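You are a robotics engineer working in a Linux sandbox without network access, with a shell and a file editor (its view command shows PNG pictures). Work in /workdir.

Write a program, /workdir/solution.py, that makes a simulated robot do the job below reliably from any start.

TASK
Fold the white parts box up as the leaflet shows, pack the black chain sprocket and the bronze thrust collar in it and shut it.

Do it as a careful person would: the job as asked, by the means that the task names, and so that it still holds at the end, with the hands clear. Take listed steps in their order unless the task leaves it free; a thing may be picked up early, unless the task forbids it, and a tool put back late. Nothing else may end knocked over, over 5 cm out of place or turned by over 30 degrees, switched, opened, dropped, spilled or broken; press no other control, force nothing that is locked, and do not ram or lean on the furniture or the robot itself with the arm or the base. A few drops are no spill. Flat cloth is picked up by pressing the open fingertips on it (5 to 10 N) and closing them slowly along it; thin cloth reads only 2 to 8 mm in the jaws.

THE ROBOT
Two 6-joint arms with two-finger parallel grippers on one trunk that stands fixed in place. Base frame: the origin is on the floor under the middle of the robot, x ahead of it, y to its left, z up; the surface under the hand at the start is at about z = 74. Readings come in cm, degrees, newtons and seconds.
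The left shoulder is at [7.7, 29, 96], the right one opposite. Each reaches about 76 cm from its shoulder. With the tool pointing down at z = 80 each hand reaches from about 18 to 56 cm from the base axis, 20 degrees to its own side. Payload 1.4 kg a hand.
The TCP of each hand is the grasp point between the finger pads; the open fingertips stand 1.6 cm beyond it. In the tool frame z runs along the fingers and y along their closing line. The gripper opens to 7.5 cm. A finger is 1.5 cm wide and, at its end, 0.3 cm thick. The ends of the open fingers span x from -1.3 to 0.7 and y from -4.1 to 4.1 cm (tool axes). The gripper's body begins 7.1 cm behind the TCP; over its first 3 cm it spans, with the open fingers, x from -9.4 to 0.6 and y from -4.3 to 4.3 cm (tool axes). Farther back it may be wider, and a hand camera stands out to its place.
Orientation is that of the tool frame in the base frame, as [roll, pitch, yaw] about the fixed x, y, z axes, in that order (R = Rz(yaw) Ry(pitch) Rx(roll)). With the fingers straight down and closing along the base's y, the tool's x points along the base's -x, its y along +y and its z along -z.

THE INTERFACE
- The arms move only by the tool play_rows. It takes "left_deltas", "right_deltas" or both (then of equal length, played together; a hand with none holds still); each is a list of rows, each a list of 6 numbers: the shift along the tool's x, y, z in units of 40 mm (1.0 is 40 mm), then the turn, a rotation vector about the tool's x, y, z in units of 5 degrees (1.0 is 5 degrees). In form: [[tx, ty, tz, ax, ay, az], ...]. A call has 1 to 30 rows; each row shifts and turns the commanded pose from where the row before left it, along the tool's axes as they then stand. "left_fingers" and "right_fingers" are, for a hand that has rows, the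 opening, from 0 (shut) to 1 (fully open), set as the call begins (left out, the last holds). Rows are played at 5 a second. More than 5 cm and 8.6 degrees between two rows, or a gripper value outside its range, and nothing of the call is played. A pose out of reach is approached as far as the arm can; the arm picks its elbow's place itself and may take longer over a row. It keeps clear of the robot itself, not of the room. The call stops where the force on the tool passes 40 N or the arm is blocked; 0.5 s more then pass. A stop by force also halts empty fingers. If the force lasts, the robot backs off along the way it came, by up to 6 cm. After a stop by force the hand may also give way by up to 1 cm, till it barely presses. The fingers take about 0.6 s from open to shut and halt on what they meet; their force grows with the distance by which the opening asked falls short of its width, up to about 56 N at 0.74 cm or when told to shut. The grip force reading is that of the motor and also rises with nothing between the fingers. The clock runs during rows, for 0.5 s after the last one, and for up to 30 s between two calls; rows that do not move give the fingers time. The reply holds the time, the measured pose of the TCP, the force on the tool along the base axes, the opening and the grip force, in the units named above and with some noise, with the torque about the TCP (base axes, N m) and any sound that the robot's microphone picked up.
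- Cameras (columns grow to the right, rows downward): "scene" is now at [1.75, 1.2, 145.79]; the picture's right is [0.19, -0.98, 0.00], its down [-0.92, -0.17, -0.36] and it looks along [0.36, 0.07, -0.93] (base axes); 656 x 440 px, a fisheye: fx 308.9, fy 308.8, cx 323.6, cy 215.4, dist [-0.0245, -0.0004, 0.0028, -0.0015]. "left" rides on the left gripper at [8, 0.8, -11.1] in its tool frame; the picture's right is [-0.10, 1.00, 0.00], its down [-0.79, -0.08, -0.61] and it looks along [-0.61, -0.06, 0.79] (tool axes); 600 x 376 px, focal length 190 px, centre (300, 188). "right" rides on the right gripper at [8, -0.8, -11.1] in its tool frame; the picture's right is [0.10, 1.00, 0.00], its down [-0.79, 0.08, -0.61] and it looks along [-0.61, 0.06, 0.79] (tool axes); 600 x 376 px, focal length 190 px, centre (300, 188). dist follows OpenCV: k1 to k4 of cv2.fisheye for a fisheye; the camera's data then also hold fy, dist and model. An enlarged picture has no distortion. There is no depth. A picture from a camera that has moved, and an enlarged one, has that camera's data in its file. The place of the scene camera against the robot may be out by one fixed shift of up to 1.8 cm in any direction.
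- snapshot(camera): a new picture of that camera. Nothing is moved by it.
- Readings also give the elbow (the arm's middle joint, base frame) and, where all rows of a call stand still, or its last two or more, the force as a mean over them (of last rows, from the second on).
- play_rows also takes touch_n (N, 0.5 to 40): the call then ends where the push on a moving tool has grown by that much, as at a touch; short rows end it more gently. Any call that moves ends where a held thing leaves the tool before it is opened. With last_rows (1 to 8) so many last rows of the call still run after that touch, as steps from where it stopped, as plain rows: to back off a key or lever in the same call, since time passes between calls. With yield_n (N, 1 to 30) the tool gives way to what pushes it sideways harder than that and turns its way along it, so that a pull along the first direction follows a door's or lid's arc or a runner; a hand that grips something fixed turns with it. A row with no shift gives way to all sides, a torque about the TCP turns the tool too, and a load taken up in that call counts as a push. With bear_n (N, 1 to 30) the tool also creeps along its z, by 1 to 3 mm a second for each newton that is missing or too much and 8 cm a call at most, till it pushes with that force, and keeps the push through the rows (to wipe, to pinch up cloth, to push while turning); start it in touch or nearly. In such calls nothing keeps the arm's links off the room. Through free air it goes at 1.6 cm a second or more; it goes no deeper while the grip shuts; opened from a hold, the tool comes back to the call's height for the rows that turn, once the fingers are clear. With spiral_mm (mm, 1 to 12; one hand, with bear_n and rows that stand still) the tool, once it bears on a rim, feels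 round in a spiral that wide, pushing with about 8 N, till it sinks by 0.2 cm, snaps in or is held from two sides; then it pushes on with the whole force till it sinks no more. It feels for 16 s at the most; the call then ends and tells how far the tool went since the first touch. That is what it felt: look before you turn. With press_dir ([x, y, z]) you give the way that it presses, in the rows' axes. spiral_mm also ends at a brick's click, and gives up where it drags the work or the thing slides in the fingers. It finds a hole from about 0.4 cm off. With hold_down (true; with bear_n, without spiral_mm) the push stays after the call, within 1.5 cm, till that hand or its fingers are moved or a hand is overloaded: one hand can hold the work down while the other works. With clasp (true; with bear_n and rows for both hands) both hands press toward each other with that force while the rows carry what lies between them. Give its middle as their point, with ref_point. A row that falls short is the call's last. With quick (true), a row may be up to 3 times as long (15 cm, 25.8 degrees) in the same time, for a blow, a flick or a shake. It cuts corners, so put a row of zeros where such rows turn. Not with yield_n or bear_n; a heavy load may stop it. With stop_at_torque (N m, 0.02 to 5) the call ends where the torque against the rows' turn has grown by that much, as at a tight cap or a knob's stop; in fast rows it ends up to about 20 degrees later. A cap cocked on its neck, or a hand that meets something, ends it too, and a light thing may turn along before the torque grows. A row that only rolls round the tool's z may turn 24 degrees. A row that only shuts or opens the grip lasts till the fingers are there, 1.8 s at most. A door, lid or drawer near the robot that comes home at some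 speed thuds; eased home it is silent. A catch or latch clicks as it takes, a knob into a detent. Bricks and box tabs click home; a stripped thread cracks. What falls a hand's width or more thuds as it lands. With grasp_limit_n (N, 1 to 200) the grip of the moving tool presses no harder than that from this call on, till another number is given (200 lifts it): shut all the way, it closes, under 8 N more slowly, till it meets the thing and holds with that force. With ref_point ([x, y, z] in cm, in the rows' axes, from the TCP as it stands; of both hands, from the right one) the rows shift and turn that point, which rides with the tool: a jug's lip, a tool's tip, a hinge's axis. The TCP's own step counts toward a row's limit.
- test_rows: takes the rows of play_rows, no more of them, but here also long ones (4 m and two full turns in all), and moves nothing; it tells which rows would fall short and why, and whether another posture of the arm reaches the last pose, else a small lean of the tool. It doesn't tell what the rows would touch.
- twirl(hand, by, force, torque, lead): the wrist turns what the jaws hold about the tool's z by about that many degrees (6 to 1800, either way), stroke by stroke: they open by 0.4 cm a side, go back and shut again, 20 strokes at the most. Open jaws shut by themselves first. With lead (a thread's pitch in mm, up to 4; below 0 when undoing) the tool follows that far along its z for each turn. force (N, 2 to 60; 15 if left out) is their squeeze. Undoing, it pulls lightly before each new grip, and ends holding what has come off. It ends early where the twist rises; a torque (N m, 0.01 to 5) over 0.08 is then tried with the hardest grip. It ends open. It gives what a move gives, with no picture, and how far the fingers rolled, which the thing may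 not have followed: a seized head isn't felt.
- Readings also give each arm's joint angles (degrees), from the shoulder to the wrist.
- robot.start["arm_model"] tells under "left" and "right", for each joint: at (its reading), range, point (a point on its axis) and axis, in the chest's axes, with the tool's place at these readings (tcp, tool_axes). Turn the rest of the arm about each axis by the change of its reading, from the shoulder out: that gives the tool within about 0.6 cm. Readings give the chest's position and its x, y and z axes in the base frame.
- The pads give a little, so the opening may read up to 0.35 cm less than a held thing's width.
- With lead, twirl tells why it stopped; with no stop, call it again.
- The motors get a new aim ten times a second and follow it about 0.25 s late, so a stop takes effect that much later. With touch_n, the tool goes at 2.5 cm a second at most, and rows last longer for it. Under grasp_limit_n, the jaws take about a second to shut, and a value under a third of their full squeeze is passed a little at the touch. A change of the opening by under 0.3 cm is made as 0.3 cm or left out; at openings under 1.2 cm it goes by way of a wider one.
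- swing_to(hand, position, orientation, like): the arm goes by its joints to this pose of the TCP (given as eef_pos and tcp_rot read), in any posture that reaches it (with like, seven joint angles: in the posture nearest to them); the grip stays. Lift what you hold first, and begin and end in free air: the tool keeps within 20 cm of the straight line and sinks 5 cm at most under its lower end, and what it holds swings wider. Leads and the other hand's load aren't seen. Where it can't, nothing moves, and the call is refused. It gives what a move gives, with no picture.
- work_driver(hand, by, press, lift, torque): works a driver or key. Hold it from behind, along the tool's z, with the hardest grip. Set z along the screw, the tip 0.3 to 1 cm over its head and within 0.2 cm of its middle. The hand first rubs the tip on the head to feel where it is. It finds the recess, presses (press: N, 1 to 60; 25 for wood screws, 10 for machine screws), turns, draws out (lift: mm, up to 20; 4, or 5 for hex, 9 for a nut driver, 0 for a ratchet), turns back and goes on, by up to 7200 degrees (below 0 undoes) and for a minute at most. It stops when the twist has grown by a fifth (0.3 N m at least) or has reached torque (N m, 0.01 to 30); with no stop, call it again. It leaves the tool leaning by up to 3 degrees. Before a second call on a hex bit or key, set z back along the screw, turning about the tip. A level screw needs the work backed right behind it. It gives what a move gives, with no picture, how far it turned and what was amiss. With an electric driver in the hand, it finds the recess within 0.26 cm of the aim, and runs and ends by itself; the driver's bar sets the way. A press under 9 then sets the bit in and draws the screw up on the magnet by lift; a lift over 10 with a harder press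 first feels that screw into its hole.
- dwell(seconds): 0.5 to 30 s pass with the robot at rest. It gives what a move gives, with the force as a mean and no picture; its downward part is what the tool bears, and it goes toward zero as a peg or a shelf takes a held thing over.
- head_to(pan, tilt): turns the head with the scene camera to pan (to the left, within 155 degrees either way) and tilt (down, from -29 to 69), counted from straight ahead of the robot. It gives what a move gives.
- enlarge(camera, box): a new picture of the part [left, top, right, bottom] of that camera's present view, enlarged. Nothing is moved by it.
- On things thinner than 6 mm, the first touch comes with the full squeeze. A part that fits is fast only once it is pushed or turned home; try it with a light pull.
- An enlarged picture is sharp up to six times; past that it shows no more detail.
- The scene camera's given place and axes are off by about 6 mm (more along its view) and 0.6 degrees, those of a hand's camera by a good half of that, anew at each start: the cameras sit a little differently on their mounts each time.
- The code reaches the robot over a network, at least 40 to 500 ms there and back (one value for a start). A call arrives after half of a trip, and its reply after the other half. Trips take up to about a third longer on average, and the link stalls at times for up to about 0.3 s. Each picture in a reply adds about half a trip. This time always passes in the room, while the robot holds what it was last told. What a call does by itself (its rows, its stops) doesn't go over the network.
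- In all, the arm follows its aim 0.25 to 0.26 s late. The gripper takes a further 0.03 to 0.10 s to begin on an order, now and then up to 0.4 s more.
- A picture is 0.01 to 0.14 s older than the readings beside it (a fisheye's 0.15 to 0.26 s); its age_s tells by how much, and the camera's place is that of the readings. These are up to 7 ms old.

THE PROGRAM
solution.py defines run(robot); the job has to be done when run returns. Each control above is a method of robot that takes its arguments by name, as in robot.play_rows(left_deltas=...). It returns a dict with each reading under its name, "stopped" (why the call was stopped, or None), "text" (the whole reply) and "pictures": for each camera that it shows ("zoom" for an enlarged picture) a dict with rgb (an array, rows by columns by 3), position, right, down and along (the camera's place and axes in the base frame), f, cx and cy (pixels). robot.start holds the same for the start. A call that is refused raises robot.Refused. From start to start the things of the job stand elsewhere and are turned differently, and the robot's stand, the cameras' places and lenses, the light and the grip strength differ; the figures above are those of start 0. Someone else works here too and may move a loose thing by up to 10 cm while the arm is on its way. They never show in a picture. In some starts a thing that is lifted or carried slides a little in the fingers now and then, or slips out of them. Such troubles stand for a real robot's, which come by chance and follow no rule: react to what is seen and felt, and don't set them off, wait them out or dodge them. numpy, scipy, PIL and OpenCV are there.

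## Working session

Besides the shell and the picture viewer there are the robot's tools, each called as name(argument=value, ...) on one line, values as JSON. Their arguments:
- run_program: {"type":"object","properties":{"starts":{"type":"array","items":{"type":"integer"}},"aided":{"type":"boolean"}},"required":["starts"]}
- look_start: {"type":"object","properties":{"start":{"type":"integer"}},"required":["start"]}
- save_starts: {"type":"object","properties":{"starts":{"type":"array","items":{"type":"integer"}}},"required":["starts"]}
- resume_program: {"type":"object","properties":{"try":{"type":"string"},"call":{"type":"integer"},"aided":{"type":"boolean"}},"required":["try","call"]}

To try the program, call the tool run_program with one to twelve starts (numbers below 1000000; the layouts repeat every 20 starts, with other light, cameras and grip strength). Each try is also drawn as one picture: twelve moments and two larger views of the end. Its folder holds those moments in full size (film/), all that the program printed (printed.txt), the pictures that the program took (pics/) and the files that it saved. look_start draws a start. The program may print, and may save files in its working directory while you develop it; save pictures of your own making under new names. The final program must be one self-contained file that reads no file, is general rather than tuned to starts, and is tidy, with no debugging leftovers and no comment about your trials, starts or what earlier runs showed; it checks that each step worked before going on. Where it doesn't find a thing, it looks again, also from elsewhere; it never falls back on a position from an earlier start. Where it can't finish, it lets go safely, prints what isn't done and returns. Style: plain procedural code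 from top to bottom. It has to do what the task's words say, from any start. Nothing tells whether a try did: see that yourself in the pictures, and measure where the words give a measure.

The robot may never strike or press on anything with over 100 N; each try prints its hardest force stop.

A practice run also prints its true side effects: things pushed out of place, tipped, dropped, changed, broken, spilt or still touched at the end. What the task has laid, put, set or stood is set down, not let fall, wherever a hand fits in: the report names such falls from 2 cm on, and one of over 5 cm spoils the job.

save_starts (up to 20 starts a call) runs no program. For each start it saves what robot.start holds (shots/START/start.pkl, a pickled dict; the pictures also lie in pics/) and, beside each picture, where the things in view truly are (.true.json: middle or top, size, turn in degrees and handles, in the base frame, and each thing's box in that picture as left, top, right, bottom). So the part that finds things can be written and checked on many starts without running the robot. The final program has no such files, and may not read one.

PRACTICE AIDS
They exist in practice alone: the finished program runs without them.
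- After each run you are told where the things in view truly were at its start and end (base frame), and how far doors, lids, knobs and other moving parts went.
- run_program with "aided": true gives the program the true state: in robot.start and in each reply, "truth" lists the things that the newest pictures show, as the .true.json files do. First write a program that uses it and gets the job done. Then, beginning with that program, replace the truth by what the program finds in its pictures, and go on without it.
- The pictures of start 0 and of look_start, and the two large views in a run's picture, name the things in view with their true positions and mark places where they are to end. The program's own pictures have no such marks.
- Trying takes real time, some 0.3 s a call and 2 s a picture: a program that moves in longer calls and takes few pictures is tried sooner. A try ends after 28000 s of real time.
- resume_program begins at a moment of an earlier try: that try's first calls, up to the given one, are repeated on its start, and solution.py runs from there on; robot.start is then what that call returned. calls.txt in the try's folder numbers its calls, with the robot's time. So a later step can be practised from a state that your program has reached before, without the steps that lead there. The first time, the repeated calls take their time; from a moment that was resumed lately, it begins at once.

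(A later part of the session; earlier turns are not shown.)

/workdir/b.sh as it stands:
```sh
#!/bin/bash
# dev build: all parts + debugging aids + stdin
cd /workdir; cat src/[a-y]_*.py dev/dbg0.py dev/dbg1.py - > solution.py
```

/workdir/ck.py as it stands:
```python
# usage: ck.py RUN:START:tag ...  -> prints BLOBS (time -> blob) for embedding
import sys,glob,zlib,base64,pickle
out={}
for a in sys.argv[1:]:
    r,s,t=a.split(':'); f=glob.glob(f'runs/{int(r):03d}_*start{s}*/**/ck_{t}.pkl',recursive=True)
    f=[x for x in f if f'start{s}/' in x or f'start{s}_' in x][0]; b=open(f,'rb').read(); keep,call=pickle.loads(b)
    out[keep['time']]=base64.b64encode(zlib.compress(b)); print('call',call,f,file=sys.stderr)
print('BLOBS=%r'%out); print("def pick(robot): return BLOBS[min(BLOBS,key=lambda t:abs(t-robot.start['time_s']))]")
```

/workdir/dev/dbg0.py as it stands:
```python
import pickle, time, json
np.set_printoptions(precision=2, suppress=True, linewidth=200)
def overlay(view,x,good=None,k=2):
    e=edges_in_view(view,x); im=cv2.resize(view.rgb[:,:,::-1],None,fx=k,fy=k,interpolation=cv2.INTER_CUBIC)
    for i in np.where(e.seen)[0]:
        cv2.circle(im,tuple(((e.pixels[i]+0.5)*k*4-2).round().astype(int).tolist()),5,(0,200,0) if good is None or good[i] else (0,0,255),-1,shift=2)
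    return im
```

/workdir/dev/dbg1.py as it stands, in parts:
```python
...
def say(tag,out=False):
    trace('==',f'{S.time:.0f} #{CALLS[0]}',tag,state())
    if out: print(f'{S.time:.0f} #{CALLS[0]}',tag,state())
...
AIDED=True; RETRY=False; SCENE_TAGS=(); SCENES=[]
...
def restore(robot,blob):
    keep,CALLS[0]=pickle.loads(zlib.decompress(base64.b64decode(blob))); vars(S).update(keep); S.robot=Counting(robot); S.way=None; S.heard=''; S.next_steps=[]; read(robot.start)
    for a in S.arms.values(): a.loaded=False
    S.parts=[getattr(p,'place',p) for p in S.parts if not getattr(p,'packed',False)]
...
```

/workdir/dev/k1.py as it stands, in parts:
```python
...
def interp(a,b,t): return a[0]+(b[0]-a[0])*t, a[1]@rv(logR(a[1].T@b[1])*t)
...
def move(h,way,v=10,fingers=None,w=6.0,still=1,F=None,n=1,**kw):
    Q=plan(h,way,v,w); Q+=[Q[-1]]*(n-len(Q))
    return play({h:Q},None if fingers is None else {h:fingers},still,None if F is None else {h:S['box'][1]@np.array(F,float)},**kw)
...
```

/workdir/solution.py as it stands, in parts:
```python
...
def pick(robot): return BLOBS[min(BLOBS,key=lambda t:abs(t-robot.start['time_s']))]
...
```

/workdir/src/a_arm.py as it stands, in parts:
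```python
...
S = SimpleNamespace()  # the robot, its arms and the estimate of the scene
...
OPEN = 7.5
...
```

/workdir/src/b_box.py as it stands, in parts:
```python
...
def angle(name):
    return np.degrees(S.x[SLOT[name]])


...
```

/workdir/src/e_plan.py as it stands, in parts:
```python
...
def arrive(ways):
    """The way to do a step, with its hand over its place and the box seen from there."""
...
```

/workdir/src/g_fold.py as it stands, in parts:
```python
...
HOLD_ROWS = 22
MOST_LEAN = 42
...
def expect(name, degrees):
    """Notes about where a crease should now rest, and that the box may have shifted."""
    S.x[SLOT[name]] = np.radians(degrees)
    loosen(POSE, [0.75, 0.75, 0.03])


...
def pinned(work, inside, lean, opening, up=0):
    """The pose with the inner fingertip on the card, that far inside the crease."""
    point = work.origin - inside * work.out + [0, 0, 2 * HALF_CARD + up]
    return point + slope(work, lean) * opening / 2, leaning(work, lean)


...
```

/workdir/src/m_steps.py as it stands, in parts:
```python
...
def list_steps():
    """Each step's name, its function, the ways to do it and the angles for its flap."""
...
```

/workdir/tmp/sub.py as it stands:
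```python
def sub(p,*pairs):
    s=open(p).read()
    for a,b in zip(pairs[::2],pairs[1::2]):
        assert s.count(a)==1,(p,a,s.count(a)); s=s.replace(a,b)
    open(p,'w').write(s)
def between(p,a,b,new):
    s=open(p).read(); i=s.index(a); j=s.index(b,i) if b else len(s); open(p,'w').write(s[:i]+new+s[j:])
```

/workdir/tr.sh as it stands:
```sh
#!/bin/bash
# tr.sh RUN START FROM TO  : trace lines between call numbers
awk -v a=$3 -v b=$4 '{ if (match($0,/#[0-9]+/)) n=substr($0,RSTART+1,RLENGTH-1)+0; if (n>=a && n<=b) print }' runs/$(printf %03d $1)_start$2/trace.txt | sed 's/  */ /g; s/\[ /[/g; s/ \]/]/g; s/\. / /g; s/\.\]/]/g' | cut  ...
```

```bash
cd /workdir; python3 tmp/prstat.py 049 058 | cut -c1-150 | head -120; ./tr.sh 60 1 86 200; ./tr.sh 61 1 86 200
```

```text
049_start0   inner l from  0 F  28 z  0.3 | in -1.4>-0.2>-0.0 out  6.1> 5.7 op 5.9>5.7>5.1 ang 0 4 44 => 22
049_start0   s+    l from  0 F  28 z  0.2 | in -1.5>-0.2>-0.5 out  5.8> 5.7 op 5.8>5.8>2.8 ang 0 8 13 => 10
049_start0   s-    l from  0 F  35 z  0.3 | in -1.2>-0.5>-0.5 out  6.3> 6.2 op 6.6>6.0>5.1 ang 0 7 44 => 18
049_start1   inner l from  0 F  25 z  0.1 | in -1.7>-0.4>-0.3 out  5.8> 5.5 op 5.9>5.9>5.3 ang 0 3 39 => 19
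049_start1   s+    l from  0 F  25 z -0.2 | in -2.2>-0.3>-0.7 out  5.3> 5.4 op 5.8>5.7>2.0 ang 0 8 0 => 0
049_start1   s+    l from  0 F  25 z -0.1 | in -1.9>-0.3>-0.8 out  5.6> 5.6 op 5.8>5.8>2.6 ang 0 8 0 => 0
049_start1   s+    l from  0 F  26 z -0.1 | in -1.9>-0.5>-0.9 out  5.6> 5.6 op 6.0>6.0>0.0 ang 0 8 0 => 0
049_start1   s+    l from  0 F  25 z -0.2 | in -2.1>-0.3>-0.7 out  5.4> 5.6 op 5.9>5.8>2.2 ang 0 8 0 => 0
049_start1   s+    l from  0 F  26 z -0.2 | in -2.1>-0.2>-0.5 out  5.4> 5.5 op 5.7>5.7>1.9 ang 0 8 6 => 6
049_start1   s-    l from  0 F  30 z  0.3 | in -1.2>-0.3>-0.1 out  6.3> 5.8 op 6.1>5.9>5.1 ang 0 6 45 => 22
049_start11  inner l from  0 F  25 z  0.1 | in -1.5>-0.1> 0.1 out  6.0> 5.7 op 5.8>5.6>5.2 ang 0 5 40 => 21
049_start11  s+    l from  0 F  25 z -0.2 | in -2.1>-0.6>-0.7 out  5.4> 5.2 op 5.8>5.8>0.0 ang 0 8 0 => 0
049_start11  s+    l from  0 F  26 z -0.1 | in -1.9>-0.3>-0.5 out  5.6> 5.4 op 5.7>5.6>2.2 ang 0 8 0 => 0
049_start11  s+    l from  0 F  26 z  0.0 | in -1.9> 0.0>-0.1 out  5.6> 5.3 op 5.3>5.2>5.1 ang 0 8 42 => 16
049_start11  s-    l from  0 F  30 z  0.2 | in -0.5> 0.4> 0.5 out  7.0> 6.3 op 5.9>5.3>5.1 ang 0 6 45 => 22
049_start12  inner l from  0 F  27 z  0.2 | in -1.6>-0.8>-0.7 out  5.9> 5.6 op 6.4>6.3>5.2 ang 0 3 40 => 19
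049_start12  s+    l from  0 F  26 z  0.0 | in -2.0>-0.2>-0.5 out  5.5> 5.6 op 5.8>5.8>0.0 ang 0 8 0 => 0
049_start12  s+    l from  0 F  26 z  0.0 | in -2.0> 0.0>-0.3 out  5.5> 5.6 op 5.6>5.5>0.0 ang 0 8 0 => 0
049_start12  s+    l from  0 F  26 z -0.0 | in -1.9> 0.2>-0.2 out  5.6> 5.7 op 5.5>5.4>2.1 ang 0 8 0 => 0
049_start12  s+    l from  0 F  26 z -0.0 | in -1.6> 0.5> 0.1 out  5.9> 5.8 op 5.2>5.2>5.1 ang 0 7 43 => 16
049_start12  s-    l from  0 F  31 z  0.2 | in -0.7>-0.4>-0.5 out  6.8> 6.3 op 6.8>6.0>3.4 ang 0 7 10 => 10
049_start14  inner l from  0 F  30 z  0.3 | in -1.3>-0.6>-0.5 out  6.2> 6.1 op 6.6>5.9>5.5 ang 0 3 37 => 19
049_start14  s+    l from  0 F  28 z  0.1 | in -1.5>-0.2>-0.4 out  6.0> 5.7 op 5.9>5.9>5.1 ang 0 8 46 => 22
049_start14  s-    l from  0 F  34 z  0.3 | in -1.1>-0.2>-0.2 out  6.4> 6.1 op 6.4>5.9>5.0 ang 0 7 45 => 21
049_start18  inner l from  0 F  31 z  0.3 | in -1.5>-0.9>-0.9 out  6.0> 5.8 op 6.7>6.6>5.7 ang 0 4 40 => 19
049_start18  s-    l from  0 F  28 z  0.2 | in -1.2>-0.0>-0.2 out  6.3> 5.7 op 5.8>5.7>5.1 ang 0 8 46 => 22
049_start3   inner l from  0 F  25 z  0.0 | in -1.4>-0.2>-0.2 out  6.1> 5.7 op 5.9>5.7>5.3 ang 0 4 38 => 18
049_start3   s+    l from  0 F  25 z -0.2 | in -1.5>-0.0>-0.1 out  6.0> 5.9 op 5.9>5.4>2.5 ang 0 7 0 => 2
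049_start3   s+    l from  2 F  25 z -0.1 | in -1.4> 0.0>-0.1 out  6.1> 5.7 op 5.6>5.6>2.9 ang 2 9 8 => 8
049_start3   s-    l from  0 F  30 z  0.3 | in -1.2>-0.3> 0.0 out  6.3> 6.0 op 6.3>5.8>3.9 ang 0 7 12 => 12
049_start4   inner l from  0 F  27 z  0.4 | in -1.6>-0.6>-0.6 out  5.9> 5.6 op 6.2>6.1>5.6 ang 0 3 34 => 18
049_start4   s+    l from  0 F  28 z  0.2 | in -1.7>-0.2>-0.5 out  5.8> 5.7 op 5.9>5.8>5.0 ang 0 8 46 => 20
049_start4   s-    l from  0 F  32 z  0.2 | in -1.0>-0.2>-0.0 out  6.5> 5.9 op 6.1>5.7>5.1 ang 0 6 46 => 22
049_start5   inner l from  0 F  24 z -0.9 | in -2.0>-1.6>-1.4 out  5.5> 4.0 op 5.6>2.8>0.0 ang 0 0 0 => 0
049_start5   inner l from  0 F  23 z -0.8 | in -2.3>-1.9>-1.6 out  5.2> 4.2 op 6.0>4.0>0.0 ang 0 0 0 => 0
049_start5   inner l from  0 F  24 z -0.9 | in -2.3>-1.9>-1.3 out  5.2> 4.0 op 5.9>3.0>0.0 ang 0 0 0 => 0
049_start5   inner l from  0 F  24 z -1.0 | in -2.3>-2.0>-1.6 out  5.2> 3.7 op 5.7>3.6>0.0 ang 0 0 0 => 0
049_start5   inner l from  0 F  22 z -0.9 | in -2.2>-1.8>-1.7 out  5.3> 3.7 op 5.5>4.1>0.0 ang 0 0 0 => 0
049_start5   inner l from  0 F  23 z -0.9 | in -2.2>-1.8>-1.8 out  5.3> 4.2 op 6.0>4.1>0.0 ang 0 0 0 => 0
049_start5   inner l from  0 F  23 z -0.8 | in -2.3>-2.0>-1.8 out  5.2> 3.7 op 5.6>3.9>0.0 ang 0 0 0 => 0
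049_start5   inner l from  0 F  22 z -0.8 | in -2.2>-1.9>-1.7 out  5.3> 3.6 op 5.5>3.8>0.0 ang 0 0 0 => 0
049_start5   inner l from  0 F  23 z -0.8 | in -2.3>-2.0>-1.8 out  5.2> 3.7 op 5.7>3.7>0.0 ang 0 0 0 => 0
049_start5   inner l from  0 F  23 z -0.9 | in -2.2>-1.9>-1.7 out  5.3> 3.8 op 5.6>3.9>0.0 ang 0 0 0 => 0
049_start5   inner l from  0 F  24 z -0.9 | in -2.2>-2.0>-1.8 out  5.3> 3.7 op 5.7>3.8>0.0 ang 0 0 0 => 0
049_start5   inner l from  0 F  23 z -0.8 | in -2.2>-1.9>-1.5 out  5.3> 3.8 op 5.7>3.3>0.0 ang 0 0 0 => 0
049_start5   inner l from  0 F  25 z -0.9 | in -2.0>-1.6>-1.5 out  5.5> 3.7 op 5.3>3.9>0.0 ang 0 0 0 => 0
049_start5   inner l from  0 F  25 z -0.8 | in -2.0>-1.6>-1.4 out  5.5> 3.9 op 5.5>3.8>0.0 ang 0 0 0 => 0
049_start5   inner l from  0 F  26 z -0.9 | in -2.1>-1.7>-1.3 out  5.4> 4.2 op 5.9>3.5>0.0 ang 0 0 0 => 0
049_start5   inner l from  0 F  24 z -0.9 | in -2.0>-1.7>-1.2 out  5.5> 4.0 op 5.7>2.9>0.0 ang 0 0 0 => 0
049_start5   inner l from  0 F  26 z -0.9 | in -1.9>-1.5>-1.3 out  5.6> 4.4 op 6.0>3.3>0.0 ang 0 0 0 => 0
049_start5   inner l from  0 F  24 z -0.9 | in -2.1>-1.7>-1.6 out  5.4> 4.0 op 5.7>5.5>2.0 ang 0 6 0 => 0
049_start5   inner l from  0 F  25 z -0.9 | in -2.1>-1.7>-1.3 out  5.4> 4.4 op 6.0>5.3>1.7 ang 0 7 0 => 0
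049_start5   inner l from  0 F  26 z -0.9 | in -2.1>-1.7>-1.3 out  5.4> 4.2 op 6.0>3.0>0.0 ang 0 0 0 => 0
049_start5   inner l from  0 F  26 z -0.9 | in -1.8>-1.4>-1.1 out  5.7> 4.6 op 6.0>2.5>0.0 ang 0 0 0 => 0
049_start5   inner l from  0 F  27 z -0.9 | in -1.9>-1.5>-1.4 out  5.6> 4.4 op 5.9>3.6>0.0 ang 0 0 0 => 0
049_start5   inner l from  0 F  27 z -1.0 | in -2.0>-1.6>-1.4 out  5.5> 4.1 op 5.6>3.2>0.0 ang 0 0 0 => 0
049_start5   inner l from  0 F  28 z -1.0 | in -1.8>-1.3>-1.4 out  5.7> 4.1 op 5.4>3.5>0.0 ang 0 0 0 => 0
049_start5   inner l from  0 F  24 z -0.9 | in -2.0>-1.5>-1.3 out  5.5> 4.5 op 6.0>3.4>0.0 ang 0 0 0 => 0
049_start5   inner l from  0 F  25 z -0.9 | in -1.9>-1.5>-1.5 out  5.6> 4.5 op 6.0>4.1>0.0 ang 0 0 0 => 0
049_start5   inner l from  0 F  24 z -0.9 | in -1.9>-1.6>-1.4 out  5.6> 4.3 op 5.9>5.3>2.8 ang 0 6 0 => 0
049_start5   inner l from  0 F  25 z -0.9 | in -2.1>-1.6>-1.5 out  5.4> 3.9 op 5.5>5.5>2.3 ang 0 6 0 => 0
049_start5   inner l from  0 F  24 z -0.9 | in -2.2>-1.9>-1.6 out  5.3> 4.0 op 5.9>4.2>0.0 ang 0 0 0 => 0
049_start5   inner l from  0 F  24 z -0.9 | in -2.3>-2.0>-1.7 out  5.2> 3.9 op 5.8>3.5>0.0 ang 0 0 0 => 0
049_start5   inner l from  0 F  25 z -0.9 | in -2.3>-2.0>-1.8 out  5.2> 3.9 op 5.8>4.5>0.0 ang 0 0 0 => 0
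049_start5   inner l from  0 F  24 z -0.9 | in -2.5>-2.2>-2.1 out  5.0> 3.9 op 6.0>4.7>0.4 ang 0 0 0 => 0
049_start5   inner l from  0 F  24 z -0.9 | in -2.6>-2.2>-2.1 out  4.9> 3.9 op 6.1>6.0>4.9 ang 0 5 42 => 20
049_start5   s+    l from  0 F  24 z -1.0 | in -3.1>-2.6>-2.3 out  4.4> 2.5 op 5.1>1.2>0.0 ang 0 0 0 => 0
049_start5   s+    l from  0 F  24 z -1.0 | in -2.9>-2.5>-2.1 out  4.6> 2.6 op 5.1>1.2>0.0 ang 0 0 0 => 0
049_start5   s+    l from  0 F  24 z -1.0 | in -3.1>-2.6>-2.2 out  4.4> 3.1 op 5.7>1.7>0.0 ang 0 0 0 => 0
049_start5   s+    l from  0 F  25 z -0.8 | in -2.9>-2.5>-2.2 out  4.6> 2.8 op 5.3>1.4>0.0 ang 0 0 0 => 0
049_start5   s+    l from  0 F  24 z -0.8 | in -2.7>-2.4>-2.0 out  4.8> 2.9 op 5.4>1.4>0.0 ang 0 0 0 => 0
049_start5   s+    l from  0 F  25 z -0.7 | in -3.1>-2.6>-2.3 out  4.4> 2.7 op 5.3>1.4>0.0 ang 0 0 0 => 0
049_start5   s+    l from  0 F  28 z -0.5 | in -2.6>-2.2>-1.7 out  4.9> 3.1 op 5.3>1.5>0.0 ang 0 0 0 => 0
049_start5   s+    l from  0 F  28 z -0.4 | in -2.5>-2.2>-1.4 out  5.0> 3.1 op 5.3>0.0>0.0 ang 0 0 0 => 0
049_start5   s+    l from  0 F  27 z -0.4 | in -2.4>-2.0>-1.5 out  5.1> 3.3 op 5.3>1.5>0.0 ang 0 0 0 => 0
049_start5   s+    l from  0 F  28 z -0.3 | in -2.5>-2.2>-1.6 out  5.0> 3.1 op 5.3>0.8>0.0 ang 0 0 0 => 0
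049_start5   s+    l from  0 F  27 z -0.4 | in -2.4>-2.0>-1.2 out  5.1> 3.1 op 5.1>0.0>0.0 ang 0 0 0 => 0
049_start5   s+    l from  0 F  25 z -0.3 | in -2.3>-2.0>-1.4 out  5.2> 3.3 op 5.3>1.2>0.0 ang 0 0 0 => 0
049_start5   s+    l from  0 F  28 z -0.4 | in -2.1>-1.7>-1.3 out  5.4> 3.6 op 5.3>1.5>0.0 ang 0 0 0 => 0
049_start5   s+    l from  0 F  27 z -0.4 | in -2.2>-1.8>-1.4 out  5.3> 3.5 op 5.3>1.5>0.0 ang 0 0 0 => 0
049_start5   s+    l from  0 F  29 z -0.3 | in -2.2>-1.8>-1.3 out  5.3> 3.3 op 5.0>1.0>0.0 ang 0 0 0 => 0
049_start5   s+    l from  0 F  27 z -0.5 | in -2.0>-1.6>-1.0 out  5.5> 3.7 op 5.2>0.8>0.0 ang 0 0 0 => 0
049_start5   s+    l from  0 F  28 z -0.4 | in -2.1>-1.8>-1.2 out  5.4> 3.8 op 5.6>1.6>0.0 ang 0 0 0 => 0
049_start5   s+    l from  0 F  28 z -0.4 | in -2.0>-1.7>-1.0 out  5.5> 4.0 op 5.8>1.5>0.0 ang 0 0 0 => 0
049_start5   s+    l from  0 F  28 z -0.4 | in -1.7>-1.3>-0.8 out  5.8> 4.4 op 5.8>2.2>0.0 ang 0 0 0 => 0
049_start5   s+    l from  0 F  28 z -0.4 | in -1.7>-1.4>-0.7 out  5.8> 4.1 op 5.5>1.3>0.0 ang 0 0 0 => 0
049_start5   s+    l from  0 F  28 z -0.3 | in -1.7>-1.2>-0.6 out  5.8> 4.5 op 5.8>1.5>0.0 ang 0 0 0 => 0
049_start6   inner l from  0 F  27 z  0.4 | in -1.5>-0.3>-0.3 out  6.0> 5.7 op 6.0>6.0>5.3 ang 0 4 37 => 18
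049_start6   s+    l from  0 F  27 z  0.1 | in -1.7>-0.3>-0.5 out  5.8> 5.6 op 5.8>5.8>3.2 ang 0 8 8 => 8
049_start6   s-    l from  0 F  34 z  0.2 | in -0.7>-0.2>-0.1 out  6.8> 6.5 op 6.6>5.9>5.0 ang 0 7 45 => 22
049_start8   inner r from  0 F  25 z -0.0 | in -1.5>-0.2> 0.0 out  6.0> 5.7 op 5.9>5.6>5.4 ang 0 4 37 => 19
049_start8   s+    l from  0 F  26 z -0.2 | in -1.7>-0.3>-0.4 out  5.8> 5.6 op 5.9>5.9>5.1 ang 0 7 45 => 22
049_start8   s-    l from  0 F  30 z  0.4 | in -1.2>-0.1> 0.2 out  6.3> 5.8 op 5.9>5.7>5.1 ang 0 6 44 => 20
058_start14  w+    l from  0 F  29 z -0.0 | in -2.8>-1.5>-1.7 out  4.6> 4.6 op 6.1>6.0>3.6 ang 0 10 9 => 9
058_start14  w-    l from  0 F  37 z  0.2 | in -1.0>-0.7>-0.9 out  6.4> 5.6 op 6.3>5.4>4.5 ang 0 8 48 => 19
058_start14  flap  l from  0 F  28 z  0.4 | in -1.9>-0.8>-0.7 out  5.5> 5.4 op 6.2>5.7>4.5 ang 0 6 47 => 22

049_start1   s+    l from  6 F  25 z -0.2 | in -2.3>-1.0>-1.1 out  5.2> 5.1 op 6.2>6.2>3.1 ang 6 14 7 => 7
049_start1   s+    l from  7 F  27 z -0.1 | in -2.0>-1.0>-1.3 out  5.5> 5.3 op 6.3>6.3>3.1 ang 7 15 9 => 9
049_start3   s+    l from  8 F  24 z -0.2 | in -1.8>-1.0>-1.0 out  5.7> 5.5 op 6.4>6.4>5.1 ang 8 15 48 => 23
049_start6   s+    l from  8 F  27 z  0.0 | in -1.8>-1.2>-1.3 out  5.7> 5.3 op 6.5>6.5>5.3 ang 8 16 56 => 27
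049_start1   s+    l from  9 F  24 z -0.1 | in -2.1>-1.5>-1.7 out  5.4> 5.2 op 6.7>6.6>5.1 ang 9 17 48 => 24
058_start14  w+    l from  9 F  26 z -0.1 | in -2.8>-2.5>-2.5 out  4.6> 4.5 op 7.0>6.8>4.5 ang 10 21 34 => 34
049_start12  s-    l from 10 F  27 z  0.3 | in -0.8>-0.8>-0.6 out  6.7> 5.5 op 6.3>6.0>5.0 ang 10 17 55 => 29
049_start18  s+    l from 12 F  28 z  0.2 | in -1.3>-1.0>-1.0 out  6.2> 5.5 op 6.5>6.5>5.1 ang 12 18 57 => 28
049_start3   s-    l from 12 F  27 z  0.2 | in -1.2>-0.8>-0.9 out  6.3> 5.7 op 6.5>6.4>5.0 ang 13 18 58 => 29
049_start11  s+    l from 16 F  23 z -0.2 | in -2.8>-2.7>-2.7 out  4.7> 4.6 op 7.3>7.0>4.9 ang 17 25 60 => 31
049_start0   s-    l from 18 F  31 z  0.3 | in -1.6>-1.6>-1.6 out  5.9> 5.2 op 6.8>6.7>5.3 ang 19 25 69 => 34
058_start14  w-    l from 19 F  34 z  0.1 | in -1.5>-1.7>-1.9 out  5.9> 4.5 op 6.2>6.2>4.6 ang 19 25 72 => 36
049_start4   s+    l from 20 F  26 z  0.0 | in -2.5>-2.5>-2.7 out  5.0> 4.8 op 7.4>7.3>4.5 ang 21 28 95 => 72
049_start8   s-    l from 20 F  24 z  0.2 | in -1.5>-1.3>-1.2 out  6.0> 5.4 op 6.6>6.5>5.0 ang 20 25 68 => 35
049_start0   s+    l from 21 F  27 z  0.1 | in -2.4>-2.1>-2.1 out  5.1> 4.8 op 7.0>6.7>4.4 ang 22 29 69 => 40
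049_start14  s-    l from 21 F  30 z  0.3 | in -1.6>-1.6>-1.6 out  5.9> 5.1 op 6.7>6.6>5.1 ang 21 28 74 => 36
049_start1   s-    l from 22 F  28 z  0.3 | in -1.7>-1.6>-1.5 out  5.8> 5.1 op 6.7>6.6>4.6 ang 23 28 80 => 43
049_start11  s-    l from 22 F  28 z  0.2 | in -0.9>-0.9>-0.9 out  6.6> 5.2 op 6.1>6.0>4.8 ang 22 26 67 => 36
049_start14  s+    l from 22 F  28 z  0.1 | in -2.2>-2.0>-2.0 out  5.3> 5.1 op 7.2>6.9>5.1 ang 23 30 84 => 44
049_start18  s-    l from 22 F  27 z  0.0 | in -2.0>-1.7>-1.8 out  5.5> 5.2 op 6.8>6.8>4.7 ang 22 28 67 => 35
049_start4   s-    l from 22 F  31 z  0.2 | in -1.3>-1.2>-1.3 out  6.2> 5.1 op 6.4>6.3>4.7 ang 22 27 69 => 36
049_start6   s-    l from 22 F  30 z  0.1 | in -1.1>-1.0>-1.1 out  6.4> 5.3 op 6.4>6.3>4.9 ang 22 27 70 => 34
049_start8   s+    l from 22 F  24 z -0.2 | in -2.2>-1.9>-1.6 out  5.3> 5.0 op 6.8>6.5>4.7 ang 23 29 68 => 36
#86 travel:9 l [9.4 0 10.1] d [-0 0.2 -0.5] F [6 -2 1] op 7.50 g 0 inner=19 B[38.8, 20.5, 74.2],-2,0
 look 0 #87 l ok=True 124/0.94 dpose [-0.7 1.2] 1.4 {} 0.1s inner=19 B[38.8, 20.5, 74.2],-2,0
#88 pin:2 l [9.9 0 1] d [-0.1 0.2 0.3] F [-3 0 2] op 7.50 g 0 inner=19 B[38.8, 20.5, 74.2],-2,0
#89 pin:3 l [9.9 0 -0] d [-0.7 0.3 -0.2] F [-2 1 25] op 7.45 g 0 inner=19 B[38.8, 20.5, 74.2],-2,0
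#90 prise:6 l [9.7 0 -0] d [0.5 0.3 -0.2] F [4 -1 17] op 5.74 g 8 inner=19 B[38.9, 20.5, 74.1],-2,0
#91 prise:9 l [10.1 0 0.5] d [-0.3 0.3 -0.4] F [6 -1 18] op 5.42 g 7 inner=19 s+=7 B[38.7, 20.6, 74.1],-2,0
#92 prise:10 l [9.8 0 1.3] d [-0.6 1 -0.4] F [5 0 15] op 5.15 g 0 inner=19 B[38.3, 20.5, 74.2],-1,0
#93 prise:12 l [9.1 0 2.1] d [-2.3 1.1 -2.3] F [-1 2 22] op 0.00 g 8 inner=19 B[38.6, 20.6, 74.2],-1,0
#94 prise:13 l [9.1 0 2.1] d [-1.9 1 -2] F [-1 2 16] op 0.00 g 8 inner=19 B[38.6, 20.6, 74.2],-1,0
#95 prise:14 l [10.2 0 2.5] d [0.3 0.8 0.2] F [-0 1 1] op 7.46 g 0 inner=19 B[38.6, 20.6, 74.1],-1,0
#96 prise:15 l [10.8 0 5.3] d [0.3 -0 0.2] F [-5 -0 1] op 7.49 g 0 inner=19 B[38.3, 20.5, 74.2],-1,0
== 181 #96 end inner=19 B[38.3, 20.5, 74.2],-1,0
PRINT #96 181 #96 end inner=19 B[38.3, 20.5, 74.2],-1,0
#86 travel:9 l [9.4 0 10.1] d [0 0.2 -0.5] F [7 -2 1] op 7.50 g 0 inner=19 B[38.8, 20.5, 74.2],-2,0
 look 0 #87 l ok=True 128/0.98 dpose [-0.7 1.2] 1.3 {} 0.1s inner=19 B[38.8, 20.5, 74.2],-2,0
#88 pin:2 l [9.9 0 1] d [-0.1 0.1 0.3] F [-1 -0 2] op 7.50 g 0 inner=19 B[38.8, 20.5, 74.2],-2,0
#89 pin:3 l [9.9 0 -0] d [-0.7 0.3 -0.2] F [-2 1 25] op 7.45 g 0 inner=19 B[38.8, 20.5, 74.2],-2,0
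#90 prise:6 l [9.7 0 -0] d [0.5 0.2 -0.2] F [3 -1 17] op 5.75 g 9 inner=19 B[38.9, 20.5, 74.1],-2,0
#91 prise:10 l [10.1 0 0.5] d [-1 0.6 -0.5] F [9 -1 17] op 5.29 g 13 inner=19 s+=6 B[38.1, 20.5, 74.1],-1,0
#92 prise:11 l [9.8 0 1.3] d [-6.7 0.8 -1.2] F [1 2 29] op 3.28 g 0 inner=19 B[32.9, 21.0, 74.2],-1,0
 >> stopped in row 6 (left hand): the force on the tool passed its limit at 64 N (the readings are from after the stop); the commanded pose is now the measured one
#93 prise:13 l [2.4 0.5 0.1] d [0 0 0] F [-11 4 31] op 1.30 g 0 STOP inner=19 B[33.1, 21.0, 74.2],-2,0
== 170 #93 end inner=19 B[33.1, 21.0, 74.2],-2,0
PRINT #93 170 #93 end inner=19 B[33.1, 21.0, 74.2],-2,0
```

```bash
cd /workdir; cat > tmp/e_prise.py <<'EOF'
def pin(work, inside, lean, force):
    move(work.arm, [pinned(work, inside, lean, OPEN, up) for up in (6, 1)], opening=OPEN)
    move(work.arm, [pinned(work, inside, lean, OPEN)], speed=1.2, force=[0, 0, -force], rows=8)
def prise(work, most):
    arm, start = work.arm, angle(work.name)
    reach = work.length * np.cos(np.radians(start))
    inside, lean = OPEN - 0.55 - reach, np.interp(start, [0, 15], [-5, -1])
    pin(work, inside, lean, 23)
    narrowest = np.cos(np.radians([MOST_LEAN, most - MOST_LEAN])) @ [inside, work.length]
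    move(arm, [pinned(work, inside, lean, OPEN - 0.55)], rows=4, opening=narrowest, grasp_limit_n=10)
    gap = max(arm.opening, work.length + 0.5)
    inside = gap - reach
    move(arm, [pinned(work, inside, 4, gap - 0.1)], turn_speed=5)
    for x in (10,16,22,28,35,42):
        move(arm, [pinned(work, inside, x, gap - x/60)], turn_speed=10)
        if arm.opening<4: break
    else: move(arm, [pinned(work, inside, x, gap - x/60)], force=[0, 0, -14], rows=HOLD_ROWS)
    move(arm, [pinned(work, inside, x-6, OPEN)], opening=OPEN, force=[0, 0, -4], rows=3)
    move(arm, [pinned(work, inside, 15, OPEN, 4)], force=[0, 0, 0])
    expect(work.name, 25)
def run(robot):
    global AIDED; AIDED=False
    restore(robot,pick(robot)); ways=list_steps()[1][2]
    with suppress(Failed): prise(arrive(ways),172)
    say('end',True)
EOF
(python3 ck.py 49:1:1; cat tmp/e_prise.py) | ./b.sh
```

```text
call 85 runs/049_start1/ck_1.pkl
```

resume_program(try="049_start1", call=85, aided=true)

```text
start 1: the program ran to its end; ended at 176 s after 11 calls; force stops 0; side effects: none; picture: runs/063_start1/film.png
truly, at the start (base frame, cm): white parts box middle [43.1, 10.2, 74.1], turned 0.0 degrees; black chain sprocket middle [53.2, -16.7, 74.8], turned -79.0 degrees; white parts box inside top [43.1, 10.4, 74.3], turned 0.0 degrees; bronze thrust collar middle [38.2, -13.8, 74.8], turned 54.0 degrees; white parts box left lid wing middle [33.9, 30.9, 74.1], turned to 0.0 degrees (shut 90.0, open 0.0); white parts box lid flap middle [43.3, 40.0, 74.1], turned to 0.0 degrees (shut 90.0, open 0.0); white parts box lid middle [43.2, 30.5, 74.1], turned to 0.0 degrees (shut 90.0, open 0.0); white parts box left back ear middle [32.8, 20.5, 74.1], turned to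 0.0 degrees (shut 90.0, open 0.0); white parts box back wall middle [43.2, 20.6, 74.1], turned to -0.0 degrees (shut 90.0, open 0.0); white parts box right lid wing middle [52.5, 30.8, 74.1], turned to 0.0 degrees (shut 90.0, open 0.0); white parts box left side middle [32.7, 10.3, 74.1], turned to -0.0 degrees (shut 90.0, open 0.0); white parts box right back ear middle [53.6, 20.4, 74.1], turned to 0.0 degrees (shut 90.0, open 0.0)
truly, at the end (base frame, cm): white parts box middle [37.7, 20.7, 74.2], turned -3.0 degrees; black chain sprocket middle [49.5, -33.1, 74.8], turned -98.0 degrees; white parts box inside top [37.7, 20.8, 74.3], turned -3.0 degrees; bronze thrust collar middle [39.3, -33.7, 74.8], turned 26.0 degrees; white parts box right side middle [48.1, 20.1, 74.4], turned to 5.1 degrees (shut 90.0, open 0.0); white parts box right back ear middle [48.6, 30.4, 74.4], turned to 0.0 degrees (shut 90.0, open 0.0); white parts box right front ear middle [47.6, 9.9, 74.4], turned to 0.0 degrees (shut 90.0, open 0.0); white parts box back wall middle [38.3, 31.1, 74.2], turned to -0.0 degrees (shut 90.0, open 0.0); white parts box front wall middle [37.2, 10.3, 74.2], turned to 0.0 degrees (shut 90.0, open 0.0); white parts box wall top middle [37.0, 7.2, 74.2], turned to 1.0 degrees (shut 90.0, open 0.0); white parts box inner wall middle [36.9, 4.3, 75.1], turned to 19.2 degrees (shut 90.0, open 0.0); white parts box right lid wing middle [48.1, 40.8, 74.2], turned to 0.0 degrees (shut 90.0, open 0.0); white parts box left side middle [27.3, 21.2, 74.2], turned to 0.0 degrees (shut 90.0, open 0.0); white parts box lid middle [38.8, 41.0, 74.1], turned to 0.0 degrees (shut 90.0, open 0.0); white parts box left back ear middle [27.9, 31.5, 74.2], turned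 to 0.0 degrees (shut 90.0, open 0.0); white parts box left front ear middle [26.8, 11.0, 74.2], turned to 0.1 degrees (shut 90.0, open 0.0)
truly, parts that move: white parts box left lid wing turns from 90 (shut) to 0 (open) degrees: 0 at the start, 0 to 0 on the way, 0 at the end; white parts box lid flap turns from 90 (shut) to 0 (open) degrees: 0 at the start, 0 to 0 on the way, 0 at the end; white parts box lid turns from 90 (shut) to 0 (open) degrees: 0 at the start, 0 to 0 on the way, 0 at the end; white parts box left back ear turns from 90 (shut) to 0 (open) degrees: 0 at the start, 0 to 0 on the way, 0 at the end; white parts box back wall turns from 90 (shut) to 0 (open) degrees: -0 at the start, -0 to -0 on the way, -0 at the end; white parts box right lid wing turns from 90 (shut) to 0 (open) degrees: 0 at the start, 0 to 0 on the way, 0 at the end; white parts box left side turns from 90 (shut) to 0 (open) degrees: -0 at the start, -0 to -0 on the way, 0 at the end; white parts box right back ear turns from 90 (shut) to 0 (open) degrees: 0 at the start, 0 to 0 on the way, 0 at the end
176 #96 end inner=19 s+=5 B[37.7, 20.7, 74.2],-3,0
```

```bash
cd /workdir; ./tr.sh 63 1 89 200
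```

```text
#89 pin:2 l [9.9 0 -0] d [-0.7 0.3 -0.2] F [-2 1 25] op 7.45 g 0 inner=19 B[38.8, 20.5, 74.2],-2,0
#90 prise:6 l [9.7 0 -0] d [0.6 0.2 -0.2] F [4 -1 18] op 5.54 g 11 inner=19 B[38.9, 20.5, 74.1],-2,0
#91 prise:9 l [10.1 0 0.5] d [-0.2 0.3 -0.4] F [6 -1 18] op 5.52 g 10 inner=19 s+=8 B[38.9, 20.5, 74.1],-2,0
#92 prise:11 l [10 0 0.8] d [-0.3 0.4 -0.4] F [7 -1 18] op 5.50 g 8 inner=19 s+=14 B[38.9, 20.5, 74.1],-2,0
#93 prise:11 l [9.9 0 1.1] d [-0.3 0.3 -0.4] F [7 -1 18] op 5.47 g 7 inner=19 s+=20 B[38.8, 20.5, 74.1],-2,0
#94 prise:11 l [9.8 0 1.3] d [-1.5 0.5 -1] F [4 -0 17] op 2.62 g 0 inner=19 s+=4 B[38.7, 20.6, 74.2],-2,0
#95 prise:14 l [10.7 0 1.3] d [0.4 0.4 0.1] F [-3 -1 4] op 7.48 g 0 inner=19 s+=5 B[38.6, 20.6, 74.1],-1,0
#96 prise:15 l [10.8 0 5.3] d [0.2 0.2 -0.1] F [1 -0 -3] op 7.50 g 0 inner=19 s+=5 B[37.7, 20.7, 74.2],-3,0
== 176 #96 end inner=19 s+=5 B[37.7, 20.7, 74.2],-3,0
PRINT #96 176 #96 end inner=19 s+=5 B[37.7, 20.7, 74.2],-3,0
```

```bash
cd /workdir; python3 - <<'EOF'
import sys; sys.path.insert(0,'tmp')
from sub import *
sub('tmp/e_prise.py',"""    move(arm, [pinned(work, inside, 4, gap - 0.1)], turn_speed=5)
    for x in (10,16,22,28,35,42):
        move(arm, [pinned(work, inside, x, gap - x/60)], turn_speed=10)
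""","""    Z=lambda: S.robot.enlarge(camera='left',box=[230,140,370,220])
    Z()
    move(arm, [pinned(work, inside, 4, gap - 0.1)], turn_speed=5); Z()
    for x in (10,14,17,19,21,23,28,35,42):
        move(arm, [pinned(work, inside, x, gap - x/60)], turn_speed=10); Z()
""")
EOF
(python3 ck.py 49:1:1; cat tmp/e_prise.py) | ./b.sh; cat mont.py
```

```text
import sys,glob,cv2,numpy as np
# usage: mont.py run pattern [first:last] [cols] [width]
d=sorted(glob.glob(f'runs/{int(sys.argv[1]):03d}_*'))[0]; fs=sorted(glob.glob(f'{d}/pics/*{sys.argv[2]}*.png'),key=lambda f:int(f.split('/')[-1].split('_')[0]))
if len(sys.argv)>3: fs=eval(f'fs[{sys.argv[3]}]') if ':' in sys.argv[3] else [fs[int(i)] for i in sys.argv[3].split(',')]
cols=int(sys.argv[4]) if len(sys.argv)>4 else 3; W=int(sys.argv[5]) if len(sys.argv)>5 else 440
ims=[]
for f in fs:
    im=cv2.imread(f); im=cv2.resize(im,(W,int(W*im.shape[0]/im.shape[1])),interpolation=cv2.INTER_AREA); im=(255*(im/255.)**0.8).astype(np.uint8)
    cv2.putText(im,f.split('/')[-1][:-4],(4,14),0,.5,(0,255,255)); ims.append(im)
rows=[]
for i in range(0,len(ims),cols):
    r=ims[i:i+cols];H=max(x.shape[0] for x in r); r=[cv2.copyMakeBorder(x,0,H-x.shape[0],0,0,0) for x in r]; r+=[r[0]*0]*(cols-len(r)); rows.append(np.hstack(r))
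cv2.imwrite('tmp/a.png',np.vstack(rows)); print(len(fs))call 85 runs/049_start1/ck_1.pkl
```

resume_program(try="049_start1", call=85, aided=true)

```text
start 1: the program ran to its end; ended at 182 s after 23 calls; force stops 0; side effects: order box is still touched; picture: runs/064_start1/film.png
truly, at the start (base frame, cm): white parts box middle [43.1, 10.2, 74.1], turned 0.0 degrees; black chain sprocket middle [53.2, -16.7, 74.8], turned -79.0 degrees; white parts box inside top [43.1, 10.4, 74.3], turned 0.0 degrees; bronze thrust collar middle [38.2, -13.8, 74.8], turned 54.0 degrees; white parts box left lid wing middle [33.9, 30.9, 74.1], turned to 0.0 degrees (shut 90.0, open 0.0); white parts box lid flap middle [43.3, 40.0, 74.1], turned to 0.0 degrees (shut 90.0, open 0.0); white parts box lid middle [43.2, 30.5, 74.1], turned to 0.0 degrees (shut 90.0, open 0.0); white parts box left back ear middle [32.8, 20.5, 74.1], turned to 0.0 degrees (shut 90.0, open 0.0); white parts box back wall middle [43.2, 20.6, 74.1], turned to -0.0 degrees (shut 90.0, open 0.0); white parts box right lid wing middle [52.5, 30.8, 74.1], turned to 0.0 degrees (shut 90.0, open 0.0); white parts box left side middle [32.7, 10.3, 74.1], turned to -0.0 degrees (shut 90.0, open 0.0); white parts box right back ear middle [53.6, 20.4, 74.1], turned to 0.0 degrees (shut 90.0, open 0.0)
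truly, at the end (base frame, cm): white parts box middle [38.2, 20.7, 74.1], turned -2.0 degrees; black chain sprocket middle [49.5, -33.1, 74.8], turned -98.0 degrees; white parts box inside top [38.2, 20.9, 74.3], turned -2.0 degrees; bronze thrust collar middle [39.3, -33.7, 74.8], turned 26.0 degrees; white parts box right side middle [48.5, 20.4, 74.7], turned to 10.7 degrees (shut 90.0, open 0.0); white parts box right back ear middle [48.8, 30.7, 74.7], turned to 0.0 degrees (shut 90.0, open 0.0); white parts box right front ear middle [48.2, 10.2, 74.7], turned to 0.0 degrees (shut 90.0, open 0.0); white parts box back wall middle [38.5, 31.1, 74.2], turned to 0.0 degrees (shut 90.0, open 0.0); white parts box front wall middle [37.9, 10.3, 74.2], turned to 0.0 degrees (shut 90.0, open 0.0); white parts box wall top middle [37.8, 7.2, 74.2], turned to 1.0 degrees (shut 90.0, open 0.0); white parts box left side middle [27.8, 21.0, 74.2], turned to 0.0 degrees (shut 90.0, open 0.0); white parts box inner wall middle [37.7, 4.3, 75.1], turned to 19.2 degrees (shut 90.0, open 0.0); white parts box left back ear middle [28.1, 31.2, 74.2], turned to 0.0 degrees (shut 90.0, open 0.0); white parts box left front ear middle [27.5, 10.7, 74.2], turned to 0.1 degrees (shut 90.0, open 0.0); white parts box right lid wing middle [48.1, 41.1, 74.2], turned to 0.0 degrees (shut 90.0, open 0.0); white parts box lid middle [38.7, 41.0, 74.2], turned to -0.0 degrees (shut 90.0, open 0.0)
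truly, parts that move: white parts box left lid wing turns from 90 (shut) to 0 (open) degrees: 0 at the start, 0 to 0 on the way, 0 at the end; white parts box lid flap turns from 90 (shut) to 0 (open) degrees: 0 at the start, 0 to 0 on the way, 0 at the end; white parts box lid turns from 90 (shut) to 0 (open) degrees: 0 at the start, 0 to 0 on the way, -0 at the end; white parts box left back ear turns from 90 (shut) to 0 (open) degrees: 0 at the start, 0 to 0 on the way, 0 at the end; white parts box back wall turns from 90 (shut) to 0 (open) degrees: -0 at the start, -0 to -0 on the way, 0 at the end; white parts box right lid wing turns from 90 (shut) to 0 (open) degrees: 0 at the start, 0 to 0 on the way, 0 at the end; white parts box left side turns from 90 (shut) to 0 (open) degrees: -0 at the start, -0 to -0 on the way, 0 at the end; white parts box right back ear turns from 90 (shut) to 0 (open) degrees: 0 at the start, 0 to 0 on the way, 0 at the end
182 #108 end inner=19 s+=11 B[38.2, 20.7, 74.2],-2,0
```

```bash
cd /workdir; ./tr.sh 64 1 89 200; ls runs/064_start1/pics | tail -30
```

```text
#89 pin:2 l [9.9 0 -0] d [-0.7 0.3 -0.2] F [-2 1 25] op 7.45 g 0 inner=19 B[38.8, 20.5, 74.2],-2,0
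#90 prise:6 l [9.7 0 -0] d [0.5 0.2 -0.2] F [5 -1 19] op 5.68 g 7 inner=19 B[38.9, 20.5, 74.1],-2,0
#92 prise:11 l [10.1 0 0.5] d [-0.3 0.3 -0.4] F [6 -1 19] op 5.63 g 11 inner=19 s+=8 B[38.9, 20.5, 74.1],-2,0
#94 prise:13 l [10 0 0.8] d [-0.4 0.4 -0.4] F [7 -1 18] op 5.62 g 10 inner=19 s+=14 B[38.9, 20.5, 74.1],-2,0
#96 prise:13 l [9.9 0 1] d [-0.4 0.4 -0.4] F [6 -1 18] op 5.59 g 8 inner=19 s+=18 B[38.8, 20.5, 74.1],-2,0
#98 prise:13 l [9.9 0 1.1] d [-0.4 0.4 -0.4] F [7 -1 17] op 5.58 g 8 inner=19 s+=21 B[38.8, 20.5, 74.1],-2,0
#100 prise:13 l [9.8 0 1.2] d [-0.4 0.3 -0.4] F [7 -1 18] op 5.57 g 7 inner=19 s+=23 B[38.8, 20.5, 74.1],-2,0
#102 prise:13 l [9.8 0 1.3] d [-0.5 0.4 -0.4] F [7 -2 18] op 5.54 g 6 inner=19 s+=26 B[38.8, 20.5, 74.1],-2,0
#104 prise:13 l [9.7 0 1.4] d [-0.5 0.3 -0.4] F [7 0 18] op 5.54 g 6 inner=19 s+=27 B[38.8, 20.5, 74.1],-2,0
 >> stopped in row 4 (left hand): the arm was blocked (hand on something outside); the commanded pose is now the measured one
#106 prise:13 l [9.6 0 1.6] d [0.2 0.2 0.1] F [1 -1 1] op 5.23 g 0 inner=19 s+=11 B[38.7, 20.5, 74.2],-2,0
 >> stopped in row 8 (left hand): the arm was blocked (hand on something outside); the commanded pose is now the measured one
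#108 prise:13 l [6.7 0.5 0.4] d [0 0 0] F [-2 1 6] op 0.00 g 36 STOP inner=19 s+=11 B[38.2, 20.7, 74.2],-2,0
== 182 #108 end inner=19 s+=11 B[38.2, 20.7, 74.2],-2,0
PRINT #108 182 #108 end inner=19 s+=11 B[38.2, 20.7, 74.2],-2,0
108_left.json
108_left.png
110_left.json
110_left.png
115_zoom.json
115_zoom.png
117_zoom.json
117_zoom.png
119_zoom.json
119_zoom.png
121_zoom.json
121_zoom.png
124_zoom.json
124_zoom.png
126_zoom.json
126_zoom.png
128_zoom.json
128_zoom.png
130_zoom.json
130_zoom.png
132_zoom.json
132_zoom.png
```

```bash
cd /workdir; python3 mont.py 64 zoom -10: 2 620
```

```text
9
```

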